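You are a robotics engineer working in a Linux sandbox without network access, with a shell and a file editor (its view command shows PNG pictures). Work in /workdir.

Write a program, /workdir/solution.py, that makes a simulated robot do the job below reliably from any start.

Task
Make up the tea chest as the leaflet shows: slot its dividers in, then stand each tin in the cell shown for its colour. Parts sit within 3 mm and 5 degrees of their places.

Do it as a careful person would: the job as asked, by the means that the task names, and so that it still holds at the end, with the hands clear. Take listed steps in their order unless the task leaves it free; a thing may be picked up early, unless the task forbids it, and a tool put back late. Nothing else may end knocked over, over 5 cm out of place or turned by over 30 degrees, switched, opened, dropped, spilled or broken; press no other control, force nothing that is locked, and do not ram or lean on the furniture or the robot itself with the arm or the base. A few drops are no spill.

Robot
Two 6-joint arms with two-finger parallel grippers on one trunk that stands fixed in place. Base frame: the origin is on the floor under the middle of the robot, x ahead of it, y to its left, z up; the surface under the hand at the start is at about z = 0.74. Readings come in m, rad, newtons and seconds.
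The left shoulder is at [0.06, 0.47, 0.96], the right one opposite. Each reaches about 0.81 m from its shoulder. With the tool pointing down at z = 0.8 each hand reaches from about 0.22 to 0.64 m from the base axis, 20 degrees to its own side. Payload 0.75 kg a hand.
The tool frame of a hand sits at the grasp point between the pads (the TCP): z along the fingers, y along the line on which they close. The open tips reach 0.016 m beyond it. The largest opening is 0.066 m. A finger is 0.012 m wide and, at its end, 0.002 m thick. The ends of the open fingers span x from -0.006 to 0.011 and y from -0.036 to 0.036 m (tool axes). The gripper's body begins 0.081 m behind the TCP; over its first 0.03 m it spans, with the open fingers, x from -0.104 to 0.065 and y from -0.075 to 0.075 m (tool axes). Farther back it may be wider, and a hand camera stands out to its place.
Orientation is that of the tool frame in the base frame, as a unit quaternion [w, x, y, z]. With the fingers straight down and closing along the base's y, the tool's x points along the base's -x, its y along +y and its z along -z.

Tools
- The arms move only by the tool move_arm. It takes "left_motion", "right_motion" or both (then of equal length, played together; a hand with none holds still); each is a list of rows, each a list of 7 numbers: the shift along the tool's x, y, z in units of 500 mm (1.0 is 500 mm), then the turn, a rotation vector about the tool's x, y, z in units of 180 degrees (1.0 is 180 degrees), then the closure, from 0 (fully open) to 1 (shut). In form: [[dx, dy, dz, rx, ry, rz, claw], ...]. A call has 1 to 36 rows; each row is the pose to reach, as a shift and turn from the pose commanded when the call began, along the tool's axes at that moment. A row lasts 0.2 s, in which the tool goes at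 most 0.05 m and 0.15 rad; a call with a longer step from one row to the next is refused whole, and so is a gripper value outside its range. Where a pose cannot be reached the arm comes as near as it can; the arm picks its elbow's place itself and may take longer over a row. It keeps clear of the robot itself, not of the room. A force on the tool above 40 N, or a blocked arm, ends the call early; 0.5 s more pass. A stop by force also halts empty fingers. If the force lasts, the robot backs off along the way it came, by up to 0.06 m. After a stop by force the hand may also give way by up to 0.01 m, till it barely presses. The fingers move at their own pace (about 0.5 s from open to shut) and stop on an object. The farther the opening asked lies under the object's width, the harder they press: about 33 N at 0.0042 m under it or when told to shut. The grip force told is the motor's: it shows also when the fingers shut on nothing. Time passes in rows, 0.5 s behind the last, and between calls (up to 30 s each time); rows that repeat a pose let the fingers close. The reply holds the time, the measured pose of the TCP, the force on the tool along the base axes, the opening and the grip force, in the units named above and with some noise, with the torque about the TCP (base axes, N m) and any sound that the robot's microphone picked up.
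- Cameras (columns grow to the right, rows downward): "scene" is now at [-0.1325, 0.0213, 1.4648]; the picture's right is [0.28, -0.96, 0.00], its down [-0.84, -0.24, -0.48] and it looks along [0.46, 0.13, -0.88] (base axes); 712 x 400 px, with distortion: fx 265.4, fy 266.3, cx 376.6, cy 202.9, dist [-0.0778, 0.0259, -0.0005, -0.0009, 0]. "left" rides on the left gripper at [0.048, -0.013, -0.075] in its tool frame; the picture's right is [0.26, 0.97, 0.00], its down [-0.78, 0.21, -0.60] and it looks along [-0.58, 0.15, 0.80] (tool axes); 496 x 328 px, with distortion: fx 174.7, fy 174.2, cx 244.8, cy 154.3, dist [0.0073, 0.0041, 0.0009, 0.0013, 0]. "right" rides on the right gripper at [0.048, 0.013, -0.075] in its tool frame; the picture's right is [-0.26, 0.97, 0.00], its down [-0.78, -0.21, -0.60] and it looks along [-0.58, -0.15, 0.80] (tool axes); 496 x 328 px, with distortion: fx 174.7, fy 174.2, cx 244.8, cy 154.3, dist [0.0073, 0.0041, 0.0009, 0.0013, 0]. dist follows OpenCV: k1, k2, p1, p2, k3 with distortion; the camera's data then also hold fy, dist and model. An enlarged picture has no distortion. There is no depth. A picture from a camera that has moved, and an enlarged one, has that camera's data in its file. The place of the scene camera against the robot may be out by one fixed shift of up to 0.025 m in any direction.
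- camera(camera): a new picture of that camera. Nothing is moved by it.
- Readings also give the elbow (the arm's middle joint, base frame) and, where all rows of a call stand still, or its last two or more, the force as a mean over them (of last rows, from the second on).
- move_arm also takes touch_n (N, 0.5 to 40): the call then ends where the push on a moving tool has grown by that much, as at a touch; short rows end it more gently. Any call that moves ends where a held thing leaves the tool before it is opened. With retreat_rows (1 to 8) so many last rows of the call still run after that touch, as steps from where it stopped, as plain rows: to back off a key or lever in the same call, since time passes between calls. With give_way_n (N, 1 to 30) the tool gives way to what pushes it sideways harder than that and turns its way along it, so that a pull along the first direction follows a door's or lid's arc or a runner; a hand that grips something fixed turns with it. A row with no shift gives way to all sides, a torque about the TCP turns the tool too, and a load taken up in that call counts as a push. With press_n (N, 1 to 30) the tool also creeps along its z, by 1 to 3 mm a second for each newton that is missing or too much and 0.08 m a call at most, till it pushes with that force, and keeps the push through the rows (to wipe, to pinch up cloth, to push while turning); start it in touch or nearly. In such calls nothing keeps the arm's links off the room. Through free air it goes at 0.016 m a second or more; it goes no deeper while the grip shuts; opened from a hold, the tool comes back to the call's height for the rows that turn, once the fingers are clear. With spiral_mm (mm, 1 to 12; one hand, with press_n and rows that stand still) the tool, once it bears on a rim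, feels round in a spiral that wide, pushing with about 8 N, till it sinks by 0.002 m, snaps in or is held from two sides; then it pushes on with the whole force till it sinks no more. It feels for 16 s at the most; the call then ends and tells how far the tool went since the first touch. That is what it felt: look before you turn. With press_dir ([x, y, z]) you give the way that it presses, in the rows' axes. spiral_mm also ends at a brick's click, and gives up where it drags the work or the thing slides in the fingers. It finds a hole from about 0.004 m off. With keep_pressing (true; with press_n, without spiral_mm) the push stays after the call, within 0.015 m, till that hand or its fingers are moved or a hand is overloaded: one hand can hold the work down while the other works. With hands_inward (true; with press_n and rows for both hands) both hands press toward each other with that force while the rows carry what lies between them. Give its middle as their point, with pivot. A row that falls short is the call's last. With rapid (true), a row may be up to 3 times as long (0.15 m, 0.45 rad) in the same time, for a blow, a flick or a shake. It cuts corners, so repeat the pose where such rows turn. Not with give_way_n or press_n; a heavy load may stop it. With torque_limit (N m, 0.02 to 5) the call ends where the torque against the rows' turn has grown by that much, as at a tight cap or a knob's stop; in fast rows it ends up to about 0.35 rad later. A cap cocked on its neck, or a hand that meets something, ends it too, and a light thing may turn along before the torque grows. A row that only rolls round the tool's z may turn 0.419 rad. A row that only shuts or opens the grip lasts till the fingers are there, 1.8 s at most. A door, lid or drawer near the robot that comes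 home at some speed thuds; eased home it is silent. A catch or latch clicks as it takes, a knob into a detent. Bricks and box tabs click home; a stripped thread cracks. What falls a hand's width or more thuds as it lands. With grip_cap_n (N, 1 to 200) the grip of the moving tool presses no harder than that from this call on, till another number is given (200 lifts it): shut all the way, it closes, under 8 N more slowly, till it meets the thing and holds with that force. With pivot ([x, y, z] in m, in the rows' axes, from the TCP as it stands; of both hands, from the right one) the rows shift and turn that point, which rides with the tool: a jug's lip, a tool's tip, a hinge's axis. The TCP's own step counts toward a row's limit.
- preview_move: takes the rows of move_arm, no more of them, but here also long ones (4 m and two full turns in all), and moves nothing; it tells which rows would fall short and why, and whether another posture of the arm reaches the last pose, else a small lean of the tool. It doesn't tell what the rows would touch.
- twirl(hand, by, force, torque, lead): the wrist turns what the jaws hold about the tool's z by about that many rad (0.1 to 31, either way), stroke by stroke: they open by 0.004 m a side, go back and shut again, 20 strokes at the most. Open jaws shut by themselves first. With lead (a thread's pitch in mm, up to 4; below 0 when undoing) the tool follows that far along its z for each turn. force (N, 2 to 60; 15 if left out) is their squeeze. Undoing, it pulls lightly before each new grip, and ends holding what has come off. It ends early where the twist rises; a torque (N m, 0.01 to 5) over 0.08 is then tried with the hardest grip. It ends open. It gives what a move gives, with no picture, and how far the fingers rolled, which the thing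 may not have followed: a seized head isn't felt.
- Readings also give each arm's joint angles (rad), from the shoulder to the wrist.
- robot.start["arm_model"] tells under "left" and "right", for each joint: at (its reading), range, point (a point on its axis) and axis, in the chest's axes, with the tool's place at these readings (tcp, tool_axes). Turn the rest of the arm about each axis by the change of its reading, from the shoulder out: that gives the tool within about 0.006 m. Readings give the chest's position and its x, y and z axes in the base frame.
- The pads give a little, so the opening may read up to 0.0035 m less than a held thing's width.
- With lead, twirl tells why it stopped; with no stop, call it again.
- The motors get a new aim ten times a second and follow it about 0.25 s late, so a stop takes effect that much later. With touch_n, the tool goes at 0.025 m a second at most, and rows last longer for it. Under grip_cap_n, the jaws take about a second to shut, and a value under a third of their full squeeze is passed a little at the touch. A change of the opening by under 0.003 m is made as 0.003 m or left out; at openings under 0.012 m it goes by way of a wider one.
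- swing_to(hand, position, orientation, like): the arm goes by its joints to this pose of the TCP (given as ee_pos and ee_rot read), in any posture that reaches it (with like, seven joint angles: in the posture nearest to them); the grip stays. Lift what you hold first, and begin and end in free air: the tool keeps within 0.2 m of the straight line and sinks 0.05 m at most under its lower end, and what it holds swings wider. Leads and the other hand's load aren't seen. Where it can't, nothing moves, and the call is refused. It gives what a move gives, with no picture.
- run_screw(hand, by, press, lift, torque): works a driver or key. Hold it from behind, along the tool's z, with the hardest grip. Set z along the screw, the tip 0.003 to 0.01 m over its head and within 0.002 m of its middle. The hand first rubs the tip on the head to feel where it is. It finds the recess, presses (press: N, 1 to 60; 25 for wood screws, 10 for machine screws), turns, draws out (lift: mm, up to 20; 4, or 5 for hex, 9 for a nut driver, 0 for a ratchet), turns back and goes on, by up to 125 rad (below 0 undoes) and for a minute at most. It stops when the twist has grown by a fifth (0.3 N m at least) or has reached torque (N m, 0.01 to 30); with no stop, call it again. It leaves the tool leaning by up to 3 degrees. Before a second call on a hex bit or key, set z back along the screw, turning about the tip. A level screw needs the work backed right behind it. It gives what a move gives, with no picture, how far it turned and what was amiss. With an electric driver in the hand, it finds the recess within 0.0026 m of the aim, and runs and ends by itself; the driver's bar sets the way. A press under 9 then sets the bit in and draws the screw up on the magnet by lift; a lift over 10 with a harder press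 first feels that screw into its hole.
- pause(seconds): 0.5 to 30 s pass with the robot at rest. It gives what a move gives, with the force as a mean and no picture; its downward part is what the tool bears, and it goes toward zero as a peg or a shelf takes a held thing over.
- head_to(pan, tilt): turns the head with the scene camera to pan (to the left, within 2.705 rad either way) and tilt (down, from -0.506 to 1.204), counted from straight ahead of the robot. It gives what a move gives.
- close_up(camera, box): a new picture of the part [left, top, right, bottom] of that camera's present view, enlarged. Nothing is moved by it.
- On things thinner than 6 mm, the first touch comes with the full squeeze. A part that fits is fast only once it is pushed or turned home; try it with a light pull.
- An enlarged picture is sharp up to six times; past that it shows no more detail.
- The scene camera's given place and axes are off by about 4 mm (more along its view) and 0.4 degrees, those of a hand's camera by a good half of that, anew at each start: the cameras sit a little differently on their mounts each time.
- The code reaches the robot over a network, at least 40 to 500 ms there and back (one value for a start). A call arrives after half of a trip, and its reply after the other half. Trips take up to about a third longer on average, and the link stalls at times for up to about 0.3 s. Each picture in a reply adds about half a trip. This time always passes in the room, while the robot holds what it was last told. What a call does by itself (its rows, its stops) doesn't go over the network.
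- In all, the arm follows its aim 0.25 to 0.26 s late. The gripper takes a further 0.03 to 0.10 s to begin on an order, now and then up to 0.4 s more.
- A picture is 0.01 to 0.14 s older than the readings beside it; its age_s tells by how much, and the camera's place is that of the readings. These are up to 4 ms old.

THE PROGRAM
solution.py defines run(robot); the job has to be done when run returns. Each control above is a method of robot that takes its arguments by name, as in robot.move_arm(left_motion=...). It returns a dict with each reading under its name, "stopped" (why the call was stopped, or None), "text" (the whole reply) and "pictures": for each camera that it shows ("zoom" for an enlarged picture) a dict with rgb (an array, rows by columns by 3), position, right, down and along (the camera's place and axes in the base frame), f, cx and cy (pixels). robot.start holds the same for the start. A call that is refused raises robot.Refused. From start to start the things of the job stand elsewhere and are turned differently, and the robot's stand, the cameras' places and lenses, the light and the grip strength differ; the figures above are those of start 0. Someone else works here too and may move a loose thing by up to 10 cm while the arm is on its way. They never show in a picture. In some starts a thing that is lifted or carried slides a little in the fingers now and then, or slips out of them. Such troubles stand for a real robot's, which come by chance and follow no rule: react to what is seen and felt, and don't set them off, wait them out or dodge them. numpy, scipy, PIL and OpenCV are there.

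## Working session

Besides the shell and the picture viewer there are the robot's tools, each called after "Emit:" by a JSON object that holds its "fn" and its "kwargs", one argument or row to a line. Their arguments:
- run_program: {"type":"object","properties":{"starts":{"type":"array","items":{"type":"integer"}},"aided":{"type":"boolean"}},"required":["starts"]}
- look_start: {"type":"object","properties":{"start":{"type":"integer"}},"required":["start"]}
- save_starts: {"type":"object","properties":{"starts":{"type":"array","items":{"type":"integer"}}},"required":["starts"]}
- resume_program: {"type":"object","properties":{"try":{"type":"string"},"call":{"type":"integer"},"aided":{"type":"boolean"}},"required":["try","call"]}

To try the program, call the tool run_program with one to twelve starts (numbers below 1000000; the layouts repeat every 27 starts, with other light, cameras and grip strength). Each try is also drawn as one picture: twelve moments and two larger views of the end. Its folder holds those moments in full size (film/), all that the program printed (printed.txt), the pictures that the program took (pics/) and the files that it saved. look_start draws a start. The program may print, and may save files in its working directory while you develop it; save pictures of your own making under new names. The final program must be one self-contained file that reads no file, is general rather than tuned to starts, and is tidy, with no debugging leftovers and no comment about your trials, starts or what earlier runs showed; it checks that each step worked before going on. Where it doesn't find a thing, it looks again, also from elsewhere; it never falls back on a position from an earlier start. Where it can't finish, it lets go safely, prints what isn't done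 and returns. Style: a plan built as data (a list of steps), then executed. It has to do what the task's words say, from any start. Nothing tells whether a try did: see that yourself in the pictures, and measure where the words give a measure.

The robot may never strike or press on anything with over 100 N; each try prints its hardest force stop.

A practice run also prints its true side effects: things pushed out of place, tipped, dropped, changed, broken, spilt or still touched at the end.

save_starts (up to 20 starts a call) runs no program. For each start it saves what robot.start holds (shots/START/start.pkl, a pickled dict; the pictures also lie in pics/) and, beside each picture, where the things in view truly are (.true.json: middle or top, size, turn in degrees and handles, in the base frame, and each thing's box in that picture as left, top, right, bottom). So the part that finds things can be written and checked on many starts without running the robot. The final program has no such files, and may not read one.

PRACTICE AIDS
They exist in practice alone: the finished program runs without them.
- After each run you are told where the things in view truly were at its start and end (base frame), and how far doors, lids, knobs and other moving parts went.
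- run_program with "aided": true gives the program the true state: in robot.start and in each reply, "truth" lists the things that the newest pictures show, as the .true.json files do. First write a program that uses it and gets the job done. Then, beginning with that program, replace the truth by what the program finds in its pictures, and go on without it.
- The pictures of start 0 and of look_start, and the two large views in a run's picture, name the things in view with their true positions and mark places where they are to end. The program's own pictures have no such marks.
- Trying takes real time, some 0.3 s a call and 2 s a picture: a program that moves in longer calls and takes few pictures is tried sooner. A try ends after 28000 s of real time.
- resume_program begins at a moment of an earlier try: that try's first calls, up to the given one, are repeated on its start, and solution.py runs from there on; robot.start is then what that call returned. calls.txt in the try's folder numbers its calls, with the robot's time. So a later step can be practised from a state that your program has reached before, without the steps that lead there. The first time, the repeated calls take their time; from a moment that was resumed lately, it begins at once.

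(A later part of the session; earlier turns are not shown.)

```bash
cd /workdir && cat src/g_job.py
```

```text
# ---------------------------------------------------------------- the job

WORK_AREA = box_points(np.array([0.17, 0.72, -0.55, 0.55, TABLE, TABLE + TIN_H]), 1)
LEAFLET_AREA = box_points(np.array([0.58, 0.85, -0.42, 0.52, TABLE, TABLE + 0.28]), 1)
DIVIDERS = ("long divider", "first short divider", "second short divider", "third short divider")
DIVIDER_PLACES = [Pose(Z * FLOOR)] + [Pose((x, 0, FLOOR), turn(Z * np.pi / 2)) for x in (-PITCH, 0, PITCH)]
SHAPES = {"chest": CHEST, **{name: body.shape for name, body in zip(DIVIDERS, RACKED)},
          **{colour + " tin": shape for colour, shape in TINS.items()}}
AHEAD = (0.0, 0.9)


def level(pose, height=0.0):
    return on_table(pose.p[0], pose.p[1], pose.yaw, height)


def squared(hold):
    """A part's pose in the tool frame, brought into the plane between the pads."""
    hold = hold.turned(np.cross(hold.R[:, 1], Y) * np.sign(hold.R[1, 1]), PAD)
    return hold.shifted(-Y * hold.p[1])


def match(name, views, movers, freedoms, others=(), riders=(), least=0.42):
    """The fit of these bodies to the pictures; trouble if they don't show there."""
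    fit = Fitter(views, movers, freedoms, others, riders).run()
    if fit.score < least or fit.count < 20:
        raise Trouble(f"the {name} is not where it was expected")
    return fit


class Job:
    """What is known of the table, and the things that can be done on it."""

    def __init__(self, robot):
        self.robot = robot
        self.arms = [Arm(robot, "left"), Arm(robot, "right")]
        self.scene_shift, self.wide = np.zeros(3), None
        self.chest = None
        self.loose, self.fitted, self.places = {}, {}, dict(zip(DIVIDERS, DIVIDER_PLACES))
        self.head = None

    # ------------------------------------------------------------ what stands where

    def inside(self, chest, kind=object):
        return [Body(shape, chest @ pose) for shape, pose in self.fitted.values() if isinstance(shape, kind)]

    def others(self, *but):
        return [body for name, body in self.loose.items() if name not in but] + [PLATE]

    def everything(self, *but):
        return self.others(*but) + [Body(CHEST, self.chest)] + self.inside(self.chest)

    def turn_head(self, pan, tilt):
        if self.head != (pan, tilt):
            self.robot.head_to(pan=pan, tilt=tilt)
            self.head, self.wide = (pan, tilt), View(self.robot.camera(camera="scene")["pictures"]["scene"])

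    def overhead(self, points):
        """An enlarged picture of these points from the scene camera, without the robot's own parts."""
        box = self.wide.box(points - self.scene_shift)
        view = View(self.robot.close_up(camera="scene", box=box)["pictures"]["zoom"], Pose(self.scene_shift))
        view.blank(box_points(np.array([0, 0.18, -0.6, 0.6, 0.83, 0.835]), 1))
        for arm in self.arms:
            if not arm.resting:
                view.blank_hand(arm.tool, arm.opening)
        return view

    def find_chest(self, survey):
        """The chest as the scene camera sees it, turned the way that it was last known to be."""
        found, eye = survey.chest(), survey.view.pose.p
        if found.score < 0.12:
            raise Trouble("the chest is not in view")
        pose = found.pose
        if self.chest is not None and abs(wrap(pose.yaw - self.chest.yaw)) > np.pi / 2:
            pose = spun(pose, np.pi)
        depth = 0.02 if self.chest is None else 0.002
        freedoms = np.vstack([anywhere(pose.p, 0.005, 0.3 * DEG), swivels(pose.p, Z * 2 * DEG),
                              slides(unit(pose.p - eye) * depth)])
        return match("chest", [survey.view], [Body(CHEST, pose)], freedoms, riders=self.inside(pose)).move @ pose

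    def clear_view(self):
        for arm in self.arms:
            if arm.held:
                arm.travel(arm.lifted)
            else:
                arm.park()
        self.turn_head(*AHEAD)
        return Survey(self.overhead(WORK_AREA))

    def survey(self):
        """Finds the chest and everything that is not in it yet."""
        survey = self.clear_view()
        self.chest = level(self.find_chest(survey))
        held = [arm.held for arm in self.arms]
        if any(held):
            return
        racked = {name: body for name, body in zip(DIVIDERS, RACKED) if name not in [*self.fitted, *held]}
        if racked:
            found = survey.stand(racked.values())
            if found.score < 0.25:
                raise Trouble("the dividers are not in view")
            self.loose["stand"] = Body(STAND, found.pose)
            self.loose.update({name: Body(shape, found.pose @ pose) for name, (shape, pose) in racked.items()})
        leaflet = self.loose["leaflet"].pose
        allowed = LEAFLET.distance(leaflet.inv()(GRID.reshape(-1, 3))).reshape(GRID.shape[:2]) > 0.018
        for colour, shape in TINS.items():
            name = colour + " tin"
            if name not in [*self.fitted, *held]:
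                found = survey.tin(colour, allowed)
                if found.score < 0.2:
                    raise Trouble(f"the {name} is not in view")
                self.loose[name] = Body(shape, found.pose)

    def read_leaflet(self):
        self.clear_view()
        survey = Survey(self.overhead(LEAFLET_AREA))
        found = survey.leaflet()
        layout, miss = survey.layout(found.pose)
        if found.score < 0.3 or miss > 0.55:
            raise Trouble("the leaflet cannot be read")
        self.loose["leaflet"] = Body(LEAFLET, found.pose)
        self.places.update({colour + " tin": Pose(cell + Z * FLOOR) for colour, cell in zip(layout, CELLS)})

    # ------------------------------------------------------------ getting the hands' bearings

    def viewpoints(self, arm):
        """Poses from which a hand's camera has the chest in full view from different sides."""
        away = self.chest.p - arm.chain.shoulder
        for swing, slant in ((-40, 35), (0, 12), (45, 35), (0, 48)):
            for extra in range(0, 40, 4):
                heading = np.arctan2(away[1], away[0]) + swing * DEG
                angle = (slant + extra) * DEG
                pose = arm.facing(self.chest.p + Z * 0.03, heading, angle, 0.2 / np.cos(angle))
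                if arm.strain(pose) < 3 and pose.p[0] > 0.16:
                    yield pose
                    break

    def label_side(self, view, chest):
        """Evidence that the label is on the chest's -y wall (above 0) or on its +y wall (below 0)."""
        evidence = 0.0
        for side in (-1, 1):
            points = chest([(x, side * CHEST_W / 2, 0.026) for x in (-0.08, -0.06, 0.06, 0.08, -0.03, -0.01, 0.01, 0.03)])
            pixels, rays = view.project(points), unit(points - view.pose.p)
            reach = cast(view.pose.p, rays, [Body(CHEST, chest)] + self.others())[0]
            seen = view.shows(pixels) & (reach > np.linalg.norm(points - view.pose.p, axis=1) - 0.002)
            if -side * (rays @ chest.R[:, 1]).mean() > 0.2 and seen[:4].sum() > 1 and seen[4:].sum() > 2:
                redness = tone(view.sample(pixels) + 4)[:, 0]
                greener = np.median(redness[:4][seen[:4]]) - np.median(redness[4:][seen[4:]])
                evidence -= side * np.clip(greener / 0.12 - 1, -1, 1)
        return evidence

    def take_bearings(self):
        """Looks at the chest with all cameras, and works out their errors and those of the joints' readings."""
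        self.chest, self.scene_shift = None, np.zeros(3)
        survey = self.clear_view()
        first = self.find_chest(survey)
        self.chest, sights = level(first), []
        evidence = self.label_side(survey.view, first)
        for arm in self.arms:
            for pose in list(self.viewpoints(arm)):
                arm.travel(pose)
                view = arm.look()
                known = sum(sight[0] is arm for sight in sights)
                if not known:
                    arm.find_mount(view)
                roll = swivels(arm.tool.p, arm.tool.R[:, 2] * (1.5 if known else 5) * DEG)
                freedoms = np.vstack([anywhere(arm.tool.p, 0.004 if known else 0.01, 1.3 * DEG), roll])
                fit = Fitter([view], [Body(CHEST, self.chest)], freedoms).run(seeds=500, keep=6)
                if fit.score > 0.55 and fit.count > 100:
                    evidence += self.label_side(view, fit.move @ self.chest)
                    sights.append((arm, arm.q, arm.tool.inv() @ fit.move @ self.chest))
                    self.reconcile(first, sights)
            arm.park()
        if any(sum(sight[0] is arm for sight in sights) < 2 for arm in self.arms) or self.reconcile(first, sights) > 3:
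            raise Trouble("the hands' cameras do not agree on where the chest is")
        if abs(evidence) < 0.5:
            raise Trouble("the chest's label is not in view")
        self.scene_shift = self.chest.p - first.p
        self.chest = spun(self.chest, 0 if evidence > 0 else np.pi)

    def reconcile(self, first, sights):
        """Sets the joints' offsets and the chest's pose that suit all sights best; gives the worst miss."""
        likely = np.tile([0.01, 0.01, 0.01, 0.025, 0.025, 0.08], 2)

        def misses(x):
            chest, out = on_table(*x[12:]), []
            for arm, q, in_hand in sights:
                seen = arm.chain.forward(q + x[:12].reshape(2, 6)[self.arms.index(arm)])[0] @ in_hand
                out += [(seen.p - chest.p) / (0.6 * MM), turn_vector(seen.R @ chest.R.T) / (0.25 * DEG)]
            return np.r_[x[:12] / likely, (x[12:14] - first.p[:2]) / 0.015, wrap(x[14] - first.yaw) / (0.6 * DEG),
                         np.concatenate(out)]

        start = np.r_[self.arms[0].offsets, self.arms[1].offsets, self.chest.p[:2], self.chest.yaw]
        result = least_squares(misses, start, x_scale=0.01)
        self.arms[0].offsets, self.arms[1].offsets = result.x[:12].reshape(2, 6)
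        self.chest = on_table(*result.x[12:])
        return np.abs(result.fun[15:]).max()

    # ------------------------------------------------------------ taking and carrying

    def go(self, arm, goal):
        """Brings one arm to a pose over the table, the other one being out of the way."""
        for other in self.arms:
            if other is not arm:
                other.park()
        points, leaflet = hand_points(WIDEST), [self.loose["leaflet"]]
        if any(clearance(pose(points), leaflet) < 0.004 for pose in arm.route(arm.tool, goal)[:-1]):
            for end in (arm.tool, goal):
                arm.travel(end.shifted(leaflet[0].pose.R[:, 1] * -0.07))
        arm.travel(goal)

    def sight_loose(self, arm, name):
        """Where the hand's camera sees a part that stands on the table or in the stand."""
        view, (shape, pose) = arm.look(), self.loose[name]
        blur = anywhere(arm.tool.p, 1.2 * MM, 0.3 * DEG)
        if isinstance(shape, Tin):
            freedoms = np.vstack([blur, slides(X * 0.008, Y * 0.008)])
            return match(name, [view], [Body(shape, pose)], freedoms, self.everything(name), least=0.3).move @ pose
        group = ["stand"] + [other for other in DIVIDERS if other in self.loose]
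        freedoms = np.vstack([blur, along_table(self.loose["stand"].pose.p, 0.006, 2 * DEG)])
        move = match("stand", [view], [self.loose[n] for n in group], freedoms, self.everything(*group)).move
        for member in group:
            shape, pose = self.loose[member]
            self.loose[member] = Body(shape, level(move @ pose, pose.p[2] - TABLE))
            if member == name:
                part = Body(shape, move @ pose)
        along, across, _ = part.pose.R.T
        freedoms = np.vstack([slides(along * 2 * MM, across * 0.4 * MM), swivels(part.pose.p, along * 1.5 * DEG, Z * 0.4 * DEG)])
        return match(name, [view], [part], freedoms, self.everything(name)).move @ part.pose

    def close_on(self, arm, name, part, hold):
        """Brings the fingers down round a part and shuts them."""
        opening, goal = HANDLING[SHAPES[name]].pick_opening, part @ hold.inv()
        if opening < WIDEST:
            arm.grip(opening)
        arm.follow(goal.shifted(Z * 0.035), goal.shifted(Z * 0.02), pace=0.01)
        arm.follow(goal.shifted(Z * 0.006), pace=0.005)
        arm.follow(goal, pace=0.003)
        if arm.tool.gap(goal)[0] > 0.006:
            raise Trouble(f"the fingers did not get round the {name}")
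        arm.grip(0.0)
        arm.held, arm.hold = name, arm.tool.inv() @ part
        self.check_grip(arm)

    def hover(self, leg):
        leg.arm.claw = 0.0
        self.go(leg.arm, carried(leg.source).shifted(Z * -0.025) @ leg.hold.inv())

    def take(self, name, leg):
        arm = leg.arm
        self.loose[name] = Body(SHAPES[name], leg.source)
        self.hover(leg)
        self.close_on(arm, name, self.sight_loose(arm, name), leg.hold)
        del self.loose[name]
        arm.hold = squared(arm.hold)
        arm.lifted = arm.tool.shifted(Z * (TABLE + CARRY - (arm.tool @ arm.hold).p[2]))
        arm.follow(arm.tool.shifted(Z * 0.02), pace=0.004, free=False)
        arm.follow(arm.lifted)
        self.check_grip(arm)

    def shift_chest(self):
        """Draws the chest along the table to where the places still empty can be reached."""
        tasks = []
        for name, place in self.places.items():
            if name not in self.fitted:
                shape, source = self.loose[name]
                hands = [arm for arm in self.arms if name not in DIVIDERS or
                         hardship([arm], shape, Pose(), [source])[0] < 3]
                tasks.append((hands or self.arms, shape, place))
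        if all(hardship(*task, [self.chest])[0] < (6 if isinstance(task[1], Tin) else 3.5) for task in tasks):
            return
        leg = chest_shift(self.arms, self.chest, tasks, self.inside(self.chest), self.others())
        if leg:
            self.hover(leg)
            chest = self.sight_chest(leg.arm, leg.arm.look())
            try:
                self.close_on(leg.arm, "chest", chest, leg.hold)
                leg.arm.follow(leg.target @ self.chest.inv() @ leg.arm.tool, pace=0.004, free=False)
            finally:
                leg.arm.held = "chest"
                self.let_go(leg.arm)
            self.chest = leg.target
            self.survey()

    def check_grip(self, arm):
        if not arm.grips(HANDLING[SHAPES[arm.held]].width):
            name, arm.held = arm.held, None
            raise Trouble(f"the {name} is not in the fingers")

    def partner(self, arm):
        return self.arms[1 - self.arms.index(arm)]

    def post_watcher(self, arm, place):
        """Brings the free hand to where its camera sees the side of the divider that is to go in there."""
        watcher, point = self.partner(arm), place.p + Z * 0.04
        busy = cKDTree(np.vstack([(pose @ arm.hold.inv())(hand_points(WIDEST)) for pose in (place, carried(place))]))
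        toward, options = np.sign(point[1] - watcher.chain.shoulder[1]), []
        for heading, slant, distance in product(np.arange(30, 151, 15) * DEG, (62 * DEG, 52 * DEG), (0.28, 0.34, 0.42)):
            pose = watcher.facing(point, toward * heading, slant, distance)
            cost, points = watcher.strain(pose), pose(hand_points(WIDEST))
            if np.isfinite(cost) and clearance(points, self.everything(), 0.03) > 0.025 and busy.query(points)[0].min() > 0.06:
                edge_on = abs(hand_axes(toward * heading)[:, 0] @ place.R[:, 0])
                options.append((cost + 5 * edge_on ** 2 + 10 * distance - 3 * slant, pose))
        if options:
            watcher.claw = 0.0
            watcher.travel(min(options, key=lambda option: option[0])[1])

    def observe(self, arm, slide, twist):
        """Finds how the part sits in the fingers, and where the chest is as this hand sees it."""
        self.check_grip(arm)
        held, watcher = Body(SHAPES[arm.held], arm.tool @ squared(arm.hold)), self.partner(arm)
        views = [arm.look()]
        chest = self.sight_chest(arm, views[0], [held])
        region = np.vstack([chest(CHEST.corners), held.pose(held.shape.corners)])
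        outer = [self.overhead(region)]
        if not watcher.resting:
            outer.append(watcher.look(region))
            outer[-1].blank_hand(arm.tool, arm.opening)
        for view in outer:
            freedoms = anywhere(chest.p, 0.003, 0.4 * DEG)
            fit = Fitter([view], [Body(CHEST, chest)], freedoms, [held] + self.others(), self.inside(chest)).run()
            if fit.score > 0.42 and fit.count > 60:
                view.pose = fit.move.inv() @ view.pose
                views.insert(0, view)
        x, y, z = arm.tool.R.T
        freedoms = np.vstack([slides(x * slide, y * 0.5 * MM, z * slide),
                              swivels(arm.tool(PAD), x * 0.4 * DEG, y * twist, z * 0.25 * DEG)])
        around = [Body(CHEST, chest)] + self.inside(chest) + self.others()
        arm.hold = arm.tool.inv() @ match(arm.held, views, [held], freedoms, around, least=0.33).move @ held.pose
        return chest

    def sight_chest(self, arm, view, others=()):
        freedoms = np.vstack([anywhere(arm.tool.p, 0.8 * MM, 0.25 * DEG), along_table(self.chest.p, 0.003, 1 * DEG)])
        movers = [Body(CHEST, self.chest)] + self.inside(self.chest, Blocks)
        chest = match("chest", [view], movers, freedoms, [*others, *self.others()],
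                      self.inside(self.chest, Tin)).move @ self.chest
        self.chest = level(chest)
        return chest

    def let_go(self, arm):
        arm.grip(HANDLING[SHAPES[arm.held]].release_opening)
        arm.held = None
        arm.follow(arm.tool.shifted(Z * 0.025), pace=0.005, free=False)
        arm.follow(arm.tool.shifted(Z * 0.03))

    # ------------------------------------------------------------ putting in

    def enter(self, arm, above, within):
        """Lowers the part into an opening; where it meets the edge, lifts it a little and tries again."""
        for dx, dy in ((0, 0), (0, 0), (1, 1), (-1, -1), (1, -1), (-1, 1)):
            shift = np.array([dx, dy, 0]) * 0.7 * MM
            arm.follow(above.shifted(shift + Z * 0.006), pace=0.005)
            arm.follow(above.shifted(shift), pace=0.003)
            arm.follow(within.shifted(shift), pace=0.002, free=False)
            if arm.tool.p[2] - within.p[2] < 0.0035:
                return
            arm.follow(above.shifted(Z * 0.012), pace=0.005, free=False)
        raise Trouble(f"the {arm.held} does not go in")

    def press_home(self, arm, home):
        """Pushes the part straight down from where it is; tells whether it got to its seat."""
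        for share in (0.3, 0.4, 0.6, 1.0):
            goal = Pose(arm.tool.p + Z * share * (home.p[2] - MM - arm.tool.p[2]), home.R)
            arm.follow(goal, pace=0.003, free=False)
            if arm.tool.p[2] - goal.p[2] > 0.0045:
                return False
        return True

    def slot(self, arm, place):
        """Lowers one end of the divider into its groove, then the other, and pushes it home."""
        length, end = SHAPES[arm.held].length, np.sign(arm.hold.inv()(PAD)[0])
        corner, rise = X * end * length / 2, np.sqrt(length * 0.6 * MM)
        aside, askew, push = np.zeros(3), 0.0, 2 * MM

        def tool(depth, gap, tilt=rise / length):
            """The near corner that deep in its groove, that far from the groove's back, the far one raised."""
            shift = X * end * (0.5 * MM - gap - max(depth, 0) * tilt) + Z * (BOARD_H - depth)
            return chest @ place @ Pose().turned(Y * end * tilt + Z * askew, corner).shifted(shift) @ arm.hold.inv()

        self.go(arm, carried(self.chest @ place) @ arm.hold.inv())
        self.post_watcher(arm, self.chest @ place)
        chest = self.observe(arm, 0.004, 5 * DEG)
        arm.follow(tool(-0.015, 1.5 * MM))
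        for _ in range(14):
            chest = self.observe(arm, MM, 2 * DEG)
            near, far = ((chest @ place).inv() @ arm.tool @ arm.hold)([corner, -corner])
            near_depth, far_depth = BOARD_H - near[2], BOARD_H - far[2]
            if min(near_depth, far_depth) > BOARD_H - 2 * MM:
                return
            if near_depth < 1.8 * MM or abs(near[1]) > 1.3 * MM:
                if near_depth > -0.003:
                    aside[:2] -= 0.6 * (near - corner + X * end * MM)[:2]
                    arm.follow(tool(-0.012, 1.5 * MM), pace=0.004, free=False)
                for depth, free in ((-0.003, True), (0.004, False)):
                    arm.follow(tool(depth, 1.5 * MM).shifted((chest @ place).R @ aside), pace=0.002, free=free)
            elif far_depth < 1.8 * MM:
                if far_depth > -MM:
                    askew, push = askew + 0.6 * end * far[1] / length, push + 0.7 * MM
                    arm.follow(tool(0.003, 0), pace=0.003, free=False)
                arm.follow(tool(0.004, -push), tool(rise + 0.0045, -push), pace=0.001, free=False)
            else:
                askew = 0.0
                arm.follow(tool((near_depth + far_depth) / 2, 0.5 * MM, 0), pace=0.002, free=False)
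                self.press_home(arm, tool(BOARD_H, 0.5 * MM, 0))
        raise Trouble(f"the {arm.held} does not go in")

    def lower(self, arm, place):
        """Lowers the tin into its cell."""
        def tool(height):
            return (chest @ place).shifted(Z * height) @ arm.hold.inv()

        self.go(arm, carried(self.chest @ place) @ arm.hold.inv())
        chest = self.observe(arm, 0.003, 3 * DEG)
        self.enter(arm, tool(BOARD_H + 0.004), tool(BOARD_H - 0.008))
        if not self.press_home(arm, tool(0)):
            raise Trouble(f"the {arm.held} sticks on its way down")

    def set_down(self, arm, spot):
        name = arm.held
        self.go(arm, carried(spot) @ arm.hold.inv())
        self.check_grip(arm)
        arm.follow(spot.shifted(Z * 0.012) @ arm.hold.inv())
        arm.follow(spot.shifted(Z * -0.001) @ arm.hold.inv(), pace=0.002, free=False)
        self.loose[name] = Body(SHAPES[name], level(arm.tool @ arm.hold))
        self.let_go(arm)

    def confirm(self, arm, name, place):
        """Checks with the hand's camera that the part sits in its place."""
        arm.grip(WIDEST)
        view = arm.look()
        chest = self.sight_chest(arm, view, [Body(SHAPES[name], self.chest @ place)])
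        part = Body(SHAPES[name], chest @ place)
        around = [Body(CHEST, chest)] + self.inside(chest)
        move = match(name, [view], [part], anywhere(part.pose.p, 1.5 * MM, 1 * DEG), around, least=0.3).move
        off = move(part.pose(part.shape.centre)) - part.pose(part.shape.centre)
        if np.abs(off).max() > 3 * MM or np.linalg.norm(turn_vector(move.R)[:2]) > 4 * DEG:
            raise Trouble(f"the {name} is not seated")
        self.fitted[name] = Body(part.shape, place)

    def fetch(self, name):
        """Picks a part up, by way of a stop on the table where no arm reaches both it and its place."""
        for _ in range(3):
            shape, source = self.loose[name]
            leg = first_leg(self.arms, shape, source, self.chest @ self.places[name], self.everything(name))
            if not leg.arm:
                self.shift_chest()
                continue
            self.take(name, leg)
            if leg.target.p[2] > TABLE + FLOOR / 2:
                return leg.arm
            self.set_down(leg.arm, leg.target)
        raise Trouble(f"no arm has a clear way to bring the {name} to its place")

    def put_in(self, name):
        shape, handling = SHAPES[name], HANDLING[SHAPES[name]]
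        arm = next((arm for arm in self.arms if arm.held == name), None) or self.fetch(name)
        target = stance(arm, self.chest @ self.places[name], arm.hold, handling.spins, handling.release_opening,
                        self.everything())[1]
        if target is None:
            raise Trouble(f"the {name}'s place is out of reach")
        place = self.chest.inv() @ target
        (self.lower if isinstance(shape, Tin) else self.slot)(arm, place)
        self.let_go(arm)
        self.confirm(arm, name, place)

    def lift_hands(self):
        for arm in self.arms:
            if not arm.resting:
                if not arm.held and arm.claw > 1 - 0.012 / WIDEST:
                    arm.grip(min(arm.opening + 0.012, WIDEST))
                rise = max(0.002, TABLE + CARRY + TIN_H - arm.tool.p[2])
                arm.follow(arm.tool.shifted(Z * rise), pace=0.006, free=False)
                if arm.held and not arm.grips(HANDLING[SHAPES[arm.held]].width):
                    arm.held = None

    def recover(self):
        """Gets the hands clear and, once the table is known, looks at it afresh."""
        self.lift_hands()
        if "leaflet" in self.loose:
            self.survey()


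# ---------------------------------------------------------------- the plan

Step = namedtuple("Step", "title action arguments")
TRIES = 6

PREPARATION = [Step("find the chest", Job.take_bearings, ()),
               Step("read the leaflet", Job.read_leaflet, ()),
               Step("find the dividers and the tins", Job.survey, ()),
               Step("bring the chest within reach", Job.shift_chest, ())]


def assembly(job):
    """The leaflet's steps. Of the tins, those whose cells are hardest to reach go in first."""
    tins = sorted((name for name in job.places if name not in DIVIDERS),
                  key=lambda name: -hardship(job.arms, SHAPES[name], job.places[name], [job.chest])[0])
    return ([Step(f"slot in the {name}", Job.put_in, (name,)) for name in DIVIDERS]
            + [Step(f"stand the {name} in its cell", Job.put_in, (name,)) for name in tins]
            + [Step("look the chest over", Job.clear_view, ())])


def carry_out(job, steps):
    """Does the steps in turn, trying each again after a fresh look; gives those that are left undone."""
    for number, step in enumerate(steps):
        for attempt in range(TRIES):
            try:
                if attempt:
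                    job.recover()
                step.action(job, *step.arguments)
                break
            except (Trouble, job.robot.Refused) as trouble:
                reason = trouble
        else:
            print(f"Could not {step.title}: {reason}.")
            return steps[number:]
    return []


def run(robot):
    job = Job(robot)
    undone = carry_out(job, PREPARATION) or carry_out(job, assembly(job))
    if undone:
        print("Not done: " + "; ".join(step.title for step in undone) + ".")
```

```bash
cd /workdir && cat src/e_survey.py src/f_plan.py
```

```text
# ---------------------------------------------------------------- finding things by their colours

GRID_STEP = 0.003
GRID = np.stack(np.meshgrid(np.arange(0.09, 0.90, GRID_STEP), np.arange(-0.63, 0.66, GRID_STEP), [TABLE],
                            indexing="ij"), -1)[:, :, 0]
PALETTE = {"grey": GREY, "bamboo": BAMBOO, "walnut": WALNUT, "slate": SLATE, **TIN_COLOURS}
PANEL_MIDDLE, PANEL_SCALE = np.array([0.1353, 0.063, 0]), 0.55

Found = namedtuple("Found", "score pose")


def tone(colour):
    """Redness and blueness against green, and brightness, as logarithms."""
    level = np.log(colour)
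    return np.stack([level[..., 0] - level[..., 1], level[..., 2] - level[..., 1], level[..., 1]], -1)


def unlikeness(tones, colour):
    """How far the tones are from a colour in light or shade, in squared likely deviations."""
    wanted = tone(np.array(colour))
    strength, hue = np.linalg.norm(wanted[:2]), np.arctan2(wanted[1], wanted[0])
    off = tones[..., :2] - wanted[:2]
    along = off @ [np.cos(hue), np.sin(hue)] / (0.022 + 0.27 * strength)
    across = off @ [-np.sin(hue), np.cos(hue)] / (0.022 + 0.09 * strength)
    shade = 0.08 if colour == GREY else 0.25
    return along ** 2 + across ** 2 + ((tones[..., 2] - wanted[2] + shade) / (0.15 + shade)) ** 2


def frame(half_x, half_y, height):
    """Points round a rectangle."""
    return np.array([(x * half_x, y * half_y, height) for x in np.linspace(-1, 1, 7) for y in np.linspace(-1, 1, 4)
                     if abs(x) == 1 or abs(y) == 1])


class Survey:
    """Looks for things on the table in one picture."""

    def __init__(self, view):
        self.view = view
        table = view.project(GRID[60:190:4, 40:390:4].reshape(-1, 3))
        white = np.median(view.sample(table[view.shows(table)]), axis=0)
        self.tones = tone((view.smooth + 4) / (white + 4))
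        odds = {name: np.exp(-0.5 * unlikeness(self.tones, colour)) for name, colour in PALETTE.items()}
        total = sum(odds.values()) + 0.002
        self.shares = {name: odd / total for name, odd in odds.items()}
        self.shares["black"] = self.shares["black"] + 0.5 * self.shares["slate"]
        self.shares["ink"] = 1 - self.shares["grey"]
        self.pixels = {}

    def share(self, name, points):
        """How much of these points shows that colour."""
        return self.view.sample(self.view.project(points), self.shares[name].astype(np.float32)).mean()

    def scan(self, name, inside, outside, yaws=(0.0,), allowed=True):
        """The place where that colour shows at the inside points and not at the outside ones."""
        image = (self.shares[name] * self.view.clear).astype(np.float32)
        points = np.vstack([inside, outside])
        weights = np.r_[np.full(len(inside), 1 / len(inside)), np.full(len(outside), -1 / len(outside))]
        heights = np.round(points[:, 2] / 0.002).astype(int)
        layers = {}
        for height in set(heights):
            if height not in self.pixels:
                self.pixels[height] = self.view.project(GRID + Z * height * 0.002).astype(np.float32)
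            layers[height] = np.pad(cv2.remap(image, self.pixels[height], None, cv2.INTER_LINEAR), 100)
        best = Found(-1.0, None)
        for yaw in yaws:
            total = np.zeros(GRID.shape[:2], np.float32)
            steps = np.round(points @ turn(Z * yaw).T / GRID_STEP).astype(int) + 100
            for (i, j, _), height, weight in zip(steps, heights, weights):
                total += np.float32(weight) * layers[height][i:i + len(total), j:j + total.shape[1]]
            total = cv2.GaussianBlur(total, (0, 0), 0.8) * allowed
            index = np.unravel_index(total.argmax(), total.shape)
            if total[index] > best.score:
                best = Found(total[index], Pose(GRID[index], turn(Z * yaw)))
        return best

    def chest(self):
        a, b = CHEST_L / 2, CHEST_W / 2
        inside = np.vstack([frame(a - 0.005, b - 0.005, height) for height in (RIM, 0.004)])
        outside = np.vstack([frame(a + 0.007, b + 0.007, height) for height in (RIM, 0)])
        return self.scan("bamboo", inside, outside, np.arange(0, 180, 3) * DEG)

    def stand(self, dividers):
        inside, outside = [], []
        for shape, pose in dividers:
            half = shape.length / 2
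            inside.append(pose([(x * (half - 0.005), 0, z) for x in np.linspace(-1, 1, 6) for z in (0.022, 0.034)]))
            outside.append(pose([(x * (half + 0.009), 0, z) for x in (-1, 1) for z in (0.022, 0.034)]))
            outside.append(pose([(x * half, 0, BOARD_H + 0.006) for x in (-0.8, 0, 0.8)]))
        return self.scan("walnut", np.vstack(inside), np.vstack(outside), np.arange(0, 360, 4) * DEG)

    def tin(self, colour, allowed):
        inside = np.vstack([ring(0.017, TIN_H), ring(0.013, 0.044, 4), ring(0.013, 0.022, 4), ring(0.013, 0.004, 4)])
        return self.scan(colour, inside, ring(0.033, TIN_H, 12), allowed=allowed)

    def leaflet(self):
        a, b = PANEL_SCALE * CHEST_L / 2, PANEL_SCALE * CHEST_W / 2
        figures = [(x + dx, y - dx / 3, 0) for x, y in ((-0.136, 0.192), (-0.136, 0.075), (0, 0.066))
                   for dx in (-0.033, 0, 0.033)]
        paper = [(x, y, 0) for x in (-0.206, -0.071) for y in (0.075, 0.11, 0.16, 0.22)]
        inside = np.vstack([PANEL_MIDDLE + frame(a - 0.004, b - 0.004, 0), figures])
        outside = np.vstack([PANEL_MIDDLE + frame(a + 0.006, b + 0.006, 0), paper])
        return self.scan("ink", SHEET(inside), SHEET(outside), np.arange(-140, -39, 2.5) * DEG)

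    def layout(self, leaflet):
        """The colour that the leaflet's view from above shows in each cell, and how well they all match."""
        discs = [leaflet(SHEET(PANEL_MIDDLE + PANEL_SCALE * cell + ring(0.005, 0))) for cell in CELLS]
        tones = np.median(self.view.sample(self.view.project(discs), self.tones.astype(np.float32)), axis=1)
        inks = np.array([tone(np.array(colour)) for colour in TIN_COLOURS.values()]) - [0, 0, 0.35]
        misses = np.linalg.norm((tones[:, None] - inks) * [1, 0.6, 0.4], axis=2)
        cells, chosen = linear_sum_assignment(misses)
        return [list(TIN_COLOURS)[k] for k in chosen], misses[cells, chosen].max()
# ---------------------------------------------------------------- choosing grasps

Hold = namedtuple("Hold", "pose cost")
Leg = namedtuple("Leg", "cost arm hold source target")
Handling = namedtuple("Handling", "holds spins width pick_opening release_opening")

LEANS = np.array([0, 10, 20, 29, 37, 46, 57, 68]) * DEG
CARRY = FLOOR + TIN_H + 0.014


def hold_at(point, lean, cost=0.0, heading=0.0):
    """A part's pose in the tool frame with the pads at that point of it."""
    R = hand_axes(heading, lean)
    return Hold(Pose(point - R @ PAD, R).inv(), cost + (lean / (20 * DEG)) ** 2)


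def divider_handling(offsets):
    holds = [hold_at(np.array([x, 0, BOARD_H - 0.009]), lean, cost) for x, cost in offsets for lean in LEANS[:5]]
    return Handling(holds, (0, np.pi), BOARD_T, 0.024, 0.016)


def chest_handling():
    x, y, z = (CHEST_L - WALL) / 2, (CHEST_W - WALL) / 2, RIM - 0.011
    walls = [((k * PITCH, side * y, z), 0, abs(k) / 2) for k in (-1.5, -0.5, 0.5, 1.5) for side in (-1, 1)]
    walls += [((side * x, k * PITCH, z), np.pi / 2, 1) for k in (-0.5, 0.5) for side in (-1, 1)]
    holds = [hold_at(np.array(point), lean, cost, heading + back)
             for point, heading, cost in walls for back in (0, np.pi) for lean in LEANS[:3]]
    return Handling(holds, (0,), WALL + MM, 0.028, 0.024)


TIN_HANDLING = Handling([hold_at(Z * (TIN_H - 0.014), lean) for lean in LEANS], np.arange(24) * 15 * DEG,
                        2 * TIN_R, WIDEST, 0.054)
HANDLING = {LONG: divider_handling([(-0.015, 0), (0.015, 0), (-0.035, 0.7), (0.035, 0.7)]),
            SHORT: divider_handling([(-0.022, 0), (0.024, 0.2), (-0.038, 0.7), (0.038, 0.7)]),
            CHEST: chest_handling(), **dict.fromkeys(TINS.values(), TIN_HANDLING)}


def spun(pose, angle):
    return pose @ Pose(R=turn(Z * angle))


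def carried(pose):
    """The pose of a part lifted to where it passes over everything."""
    return pose.shifted(Z * (TABLE + CARRY - pose.p[2]))


def stance(arm, pose, hold, spins, opening, obstacles):
    """The easiest of a part's like poses for the arm to hold it in, with its cost."""
    best, points = (np.inf, None), hand_points(opening)
    options = [spun(pose, spin) for spin in spins]
    for option in sorted(options, key=lambda option: arm.chain.stretch(option @ hold.inv())):
        low, high = option @ hold.inv(), carried(option) @ hold.inv()
        cost = arm.strain(high)
        if cost < best[0] and np.isfinite(arm.strain(low)):
            room = min(clearance(tool(points), obstacles) for tool in (low, high))
            if room > MM and cost + 4 * MM / room < best[0]:
                best = cost + 4 * MM / room, option
    return best


def best_leg(arms, shape, source, target, obstacles, contents=()):
    """The easiest way for one arm to take a part, with its contents, from source to target."""
    handling, best = HANDLING[shape], Leg(np.inf, None, None, None, None)
    for hold in sorted(handling.holds, key=lambda hold: hold.cost):
        if contents and clearance((source @ hold.pose.inv())(hand_points(handling.pick_opening)), contents) < 0.003:
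            continue
        for arm in arms:
            if hold.cost < best.cost:
                taking, start = stance(arm, source, hold.pose, handling.spins, handling.pick_opening, obstacles)
                if hold.cost + taking < best.cost:
                    leaving, end = stance(arm, target, hold.pose, handling.spins, handling.release_opening, obstacles)
                    if hold.cost + taking + leaving < best.cost:
                        best = Leg(hold.cost + taking + leaving, arm, hold.pose, start, end)
    return best


def free_spots(arms, near, obstacles, count=3):
    """Clear places on the table that these arms reach with ease."""
    spots = GRID[40:170:5, 60:380:5].reshape(-1, 3)
    room = np.min([shape.distance(pose.inv()(spots + Z * height))
                   for shape, pose in obstacles for height in (0.015, 0.06)], axis=0)
    far = np.max([np.linalg.norm((spots - arm.chain.shoulder)[:, :2], axis=1) for arm in arms], axis=0)
    cost = np.maximum(far, 0.5) + 0.15 * np.linalg.norm(spots - near, axis=1) - 0.7 * np.minimum(room, 0.075)
    chosen = []
    for k in np.argsort(cost):
        if room[k] > TIN_R + 0.02 and all(np.linalg.norm(spots[k] - spot.p) > 0.06 for spot in chosen):
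            chosen.append(Pose(spots[k]))
        if len(chosen) == count:
            break
    return chosen


def first_leg(arms, shape, source, target, obstacles):
    """The way straight to the target or, where that is too hard, the way to a stop on the table."""
    best = best_leg(arms, shape, source, target, obstacles)
    if best.cost > 5.5 and isinstance(shape, Tin):
        for first in arms:
            for second in arms:
                for spot in free_spots((first, second), target.p, obstacles):
                    leg = best_leg([first], shape, source, spot, obstacles)
                    if leg.cost + 2 < best.cost:
                        total = leg.cost + 2 + best_leg([second], shape, spot, target, obstacles).cost
                        best = leg._replace(cost=total) if total < best.cost else best
    return best


def hardship(arms, shape, place, chests):
    """For each pose of the chest, how hard the place in it is to reach."""
    handling = HANDLING[shape]
    spins = (np.arange(4) * 90 + [[30], [45], [60]]).ravel() * DEG if isinstance(shape, Tin) else handling.spins
    raised = place.shifted(Z * (CARRY - place.p[2]))
    wrists = np.array([(spun(raised, spin) @ hold.pose.inv())(arms[0].chain.wrist)
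                       for hold in handling.holds for spin in spins])
    costs = np.repeat([hold.cost for hold in handling.holds], len(spins))
    shoulders = np.array([[chest.inv()(arm.chain.shoulder) for arm in arms] for chest in chests])
    stretch = np.linalg.norm(shoulders[:, :, None] - wrists, axis=3)
    total = costs + (np.maximum(stretch - 0.5, 0) / 0.06) ** 2 + np.maximum(stretch - REACH + 0.004, 0) / 0.002
    return total.min((1, 2))


def chest_shift(arms, chest, tasks, contents, obstacles):
    """A short way to draw the chest to where all tasks (arms, shape, place) are within easy reach."""
    steps = np.arange(-8, 9) * 0.014
    moves = np.stack(np.meshgrid(steps, steps, np.arange(-6, 7) * 8 * DEG), -1).reshape(-1, 3)
    chests = [chest.turned(Z * angle).shifted((dx, dy, 0)) for dx, dy, angle in moves]
    far, angle = np.hypot(moves[:, 0], moves[:, 1]), np.abs(moves[:, 2])
    cost = far / 0.015 + angle / (12 * DEG) + 10 * ((far > 0.045) | (angle > 25 * DEG))
    for hands, shape, place in tasks:
        hard = hardship(hands, shape, place, chests)
        cost += 0.2 * hard + 3 * np.maximum(hard - (4 if isinstance(shape, Tin) else 2), 0)
    staying = cost[len(cost) // 2]
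    shell = np.vstack([box_points(np.array([-CHEST_L, CHEST_L, -CHEST_W, CHEST_W, z, z]) / 2, 0.008) for z in (0.03, 0.08)])
    room = min(0.012, clearance(chest(shell), obstacles) - MM)
    for k in np.argsort(cost)[:600]:
        way = [chest.towards(chests[k], share) for share in np.linspace(0.15, 1, 7)]
        if cost[k] < staying and all(clearance(pose(shell), obstacles) > room for pose in way):
            leg = best_leg(arms, CHEST, chest, chests[k], obstacles, contents)
            if leg.arm and all(clearance((pose @ leg.hold.inv())(hand_points(WALL)), obstacles) > 0.004 for pose in way):
                return leg
    return None
```

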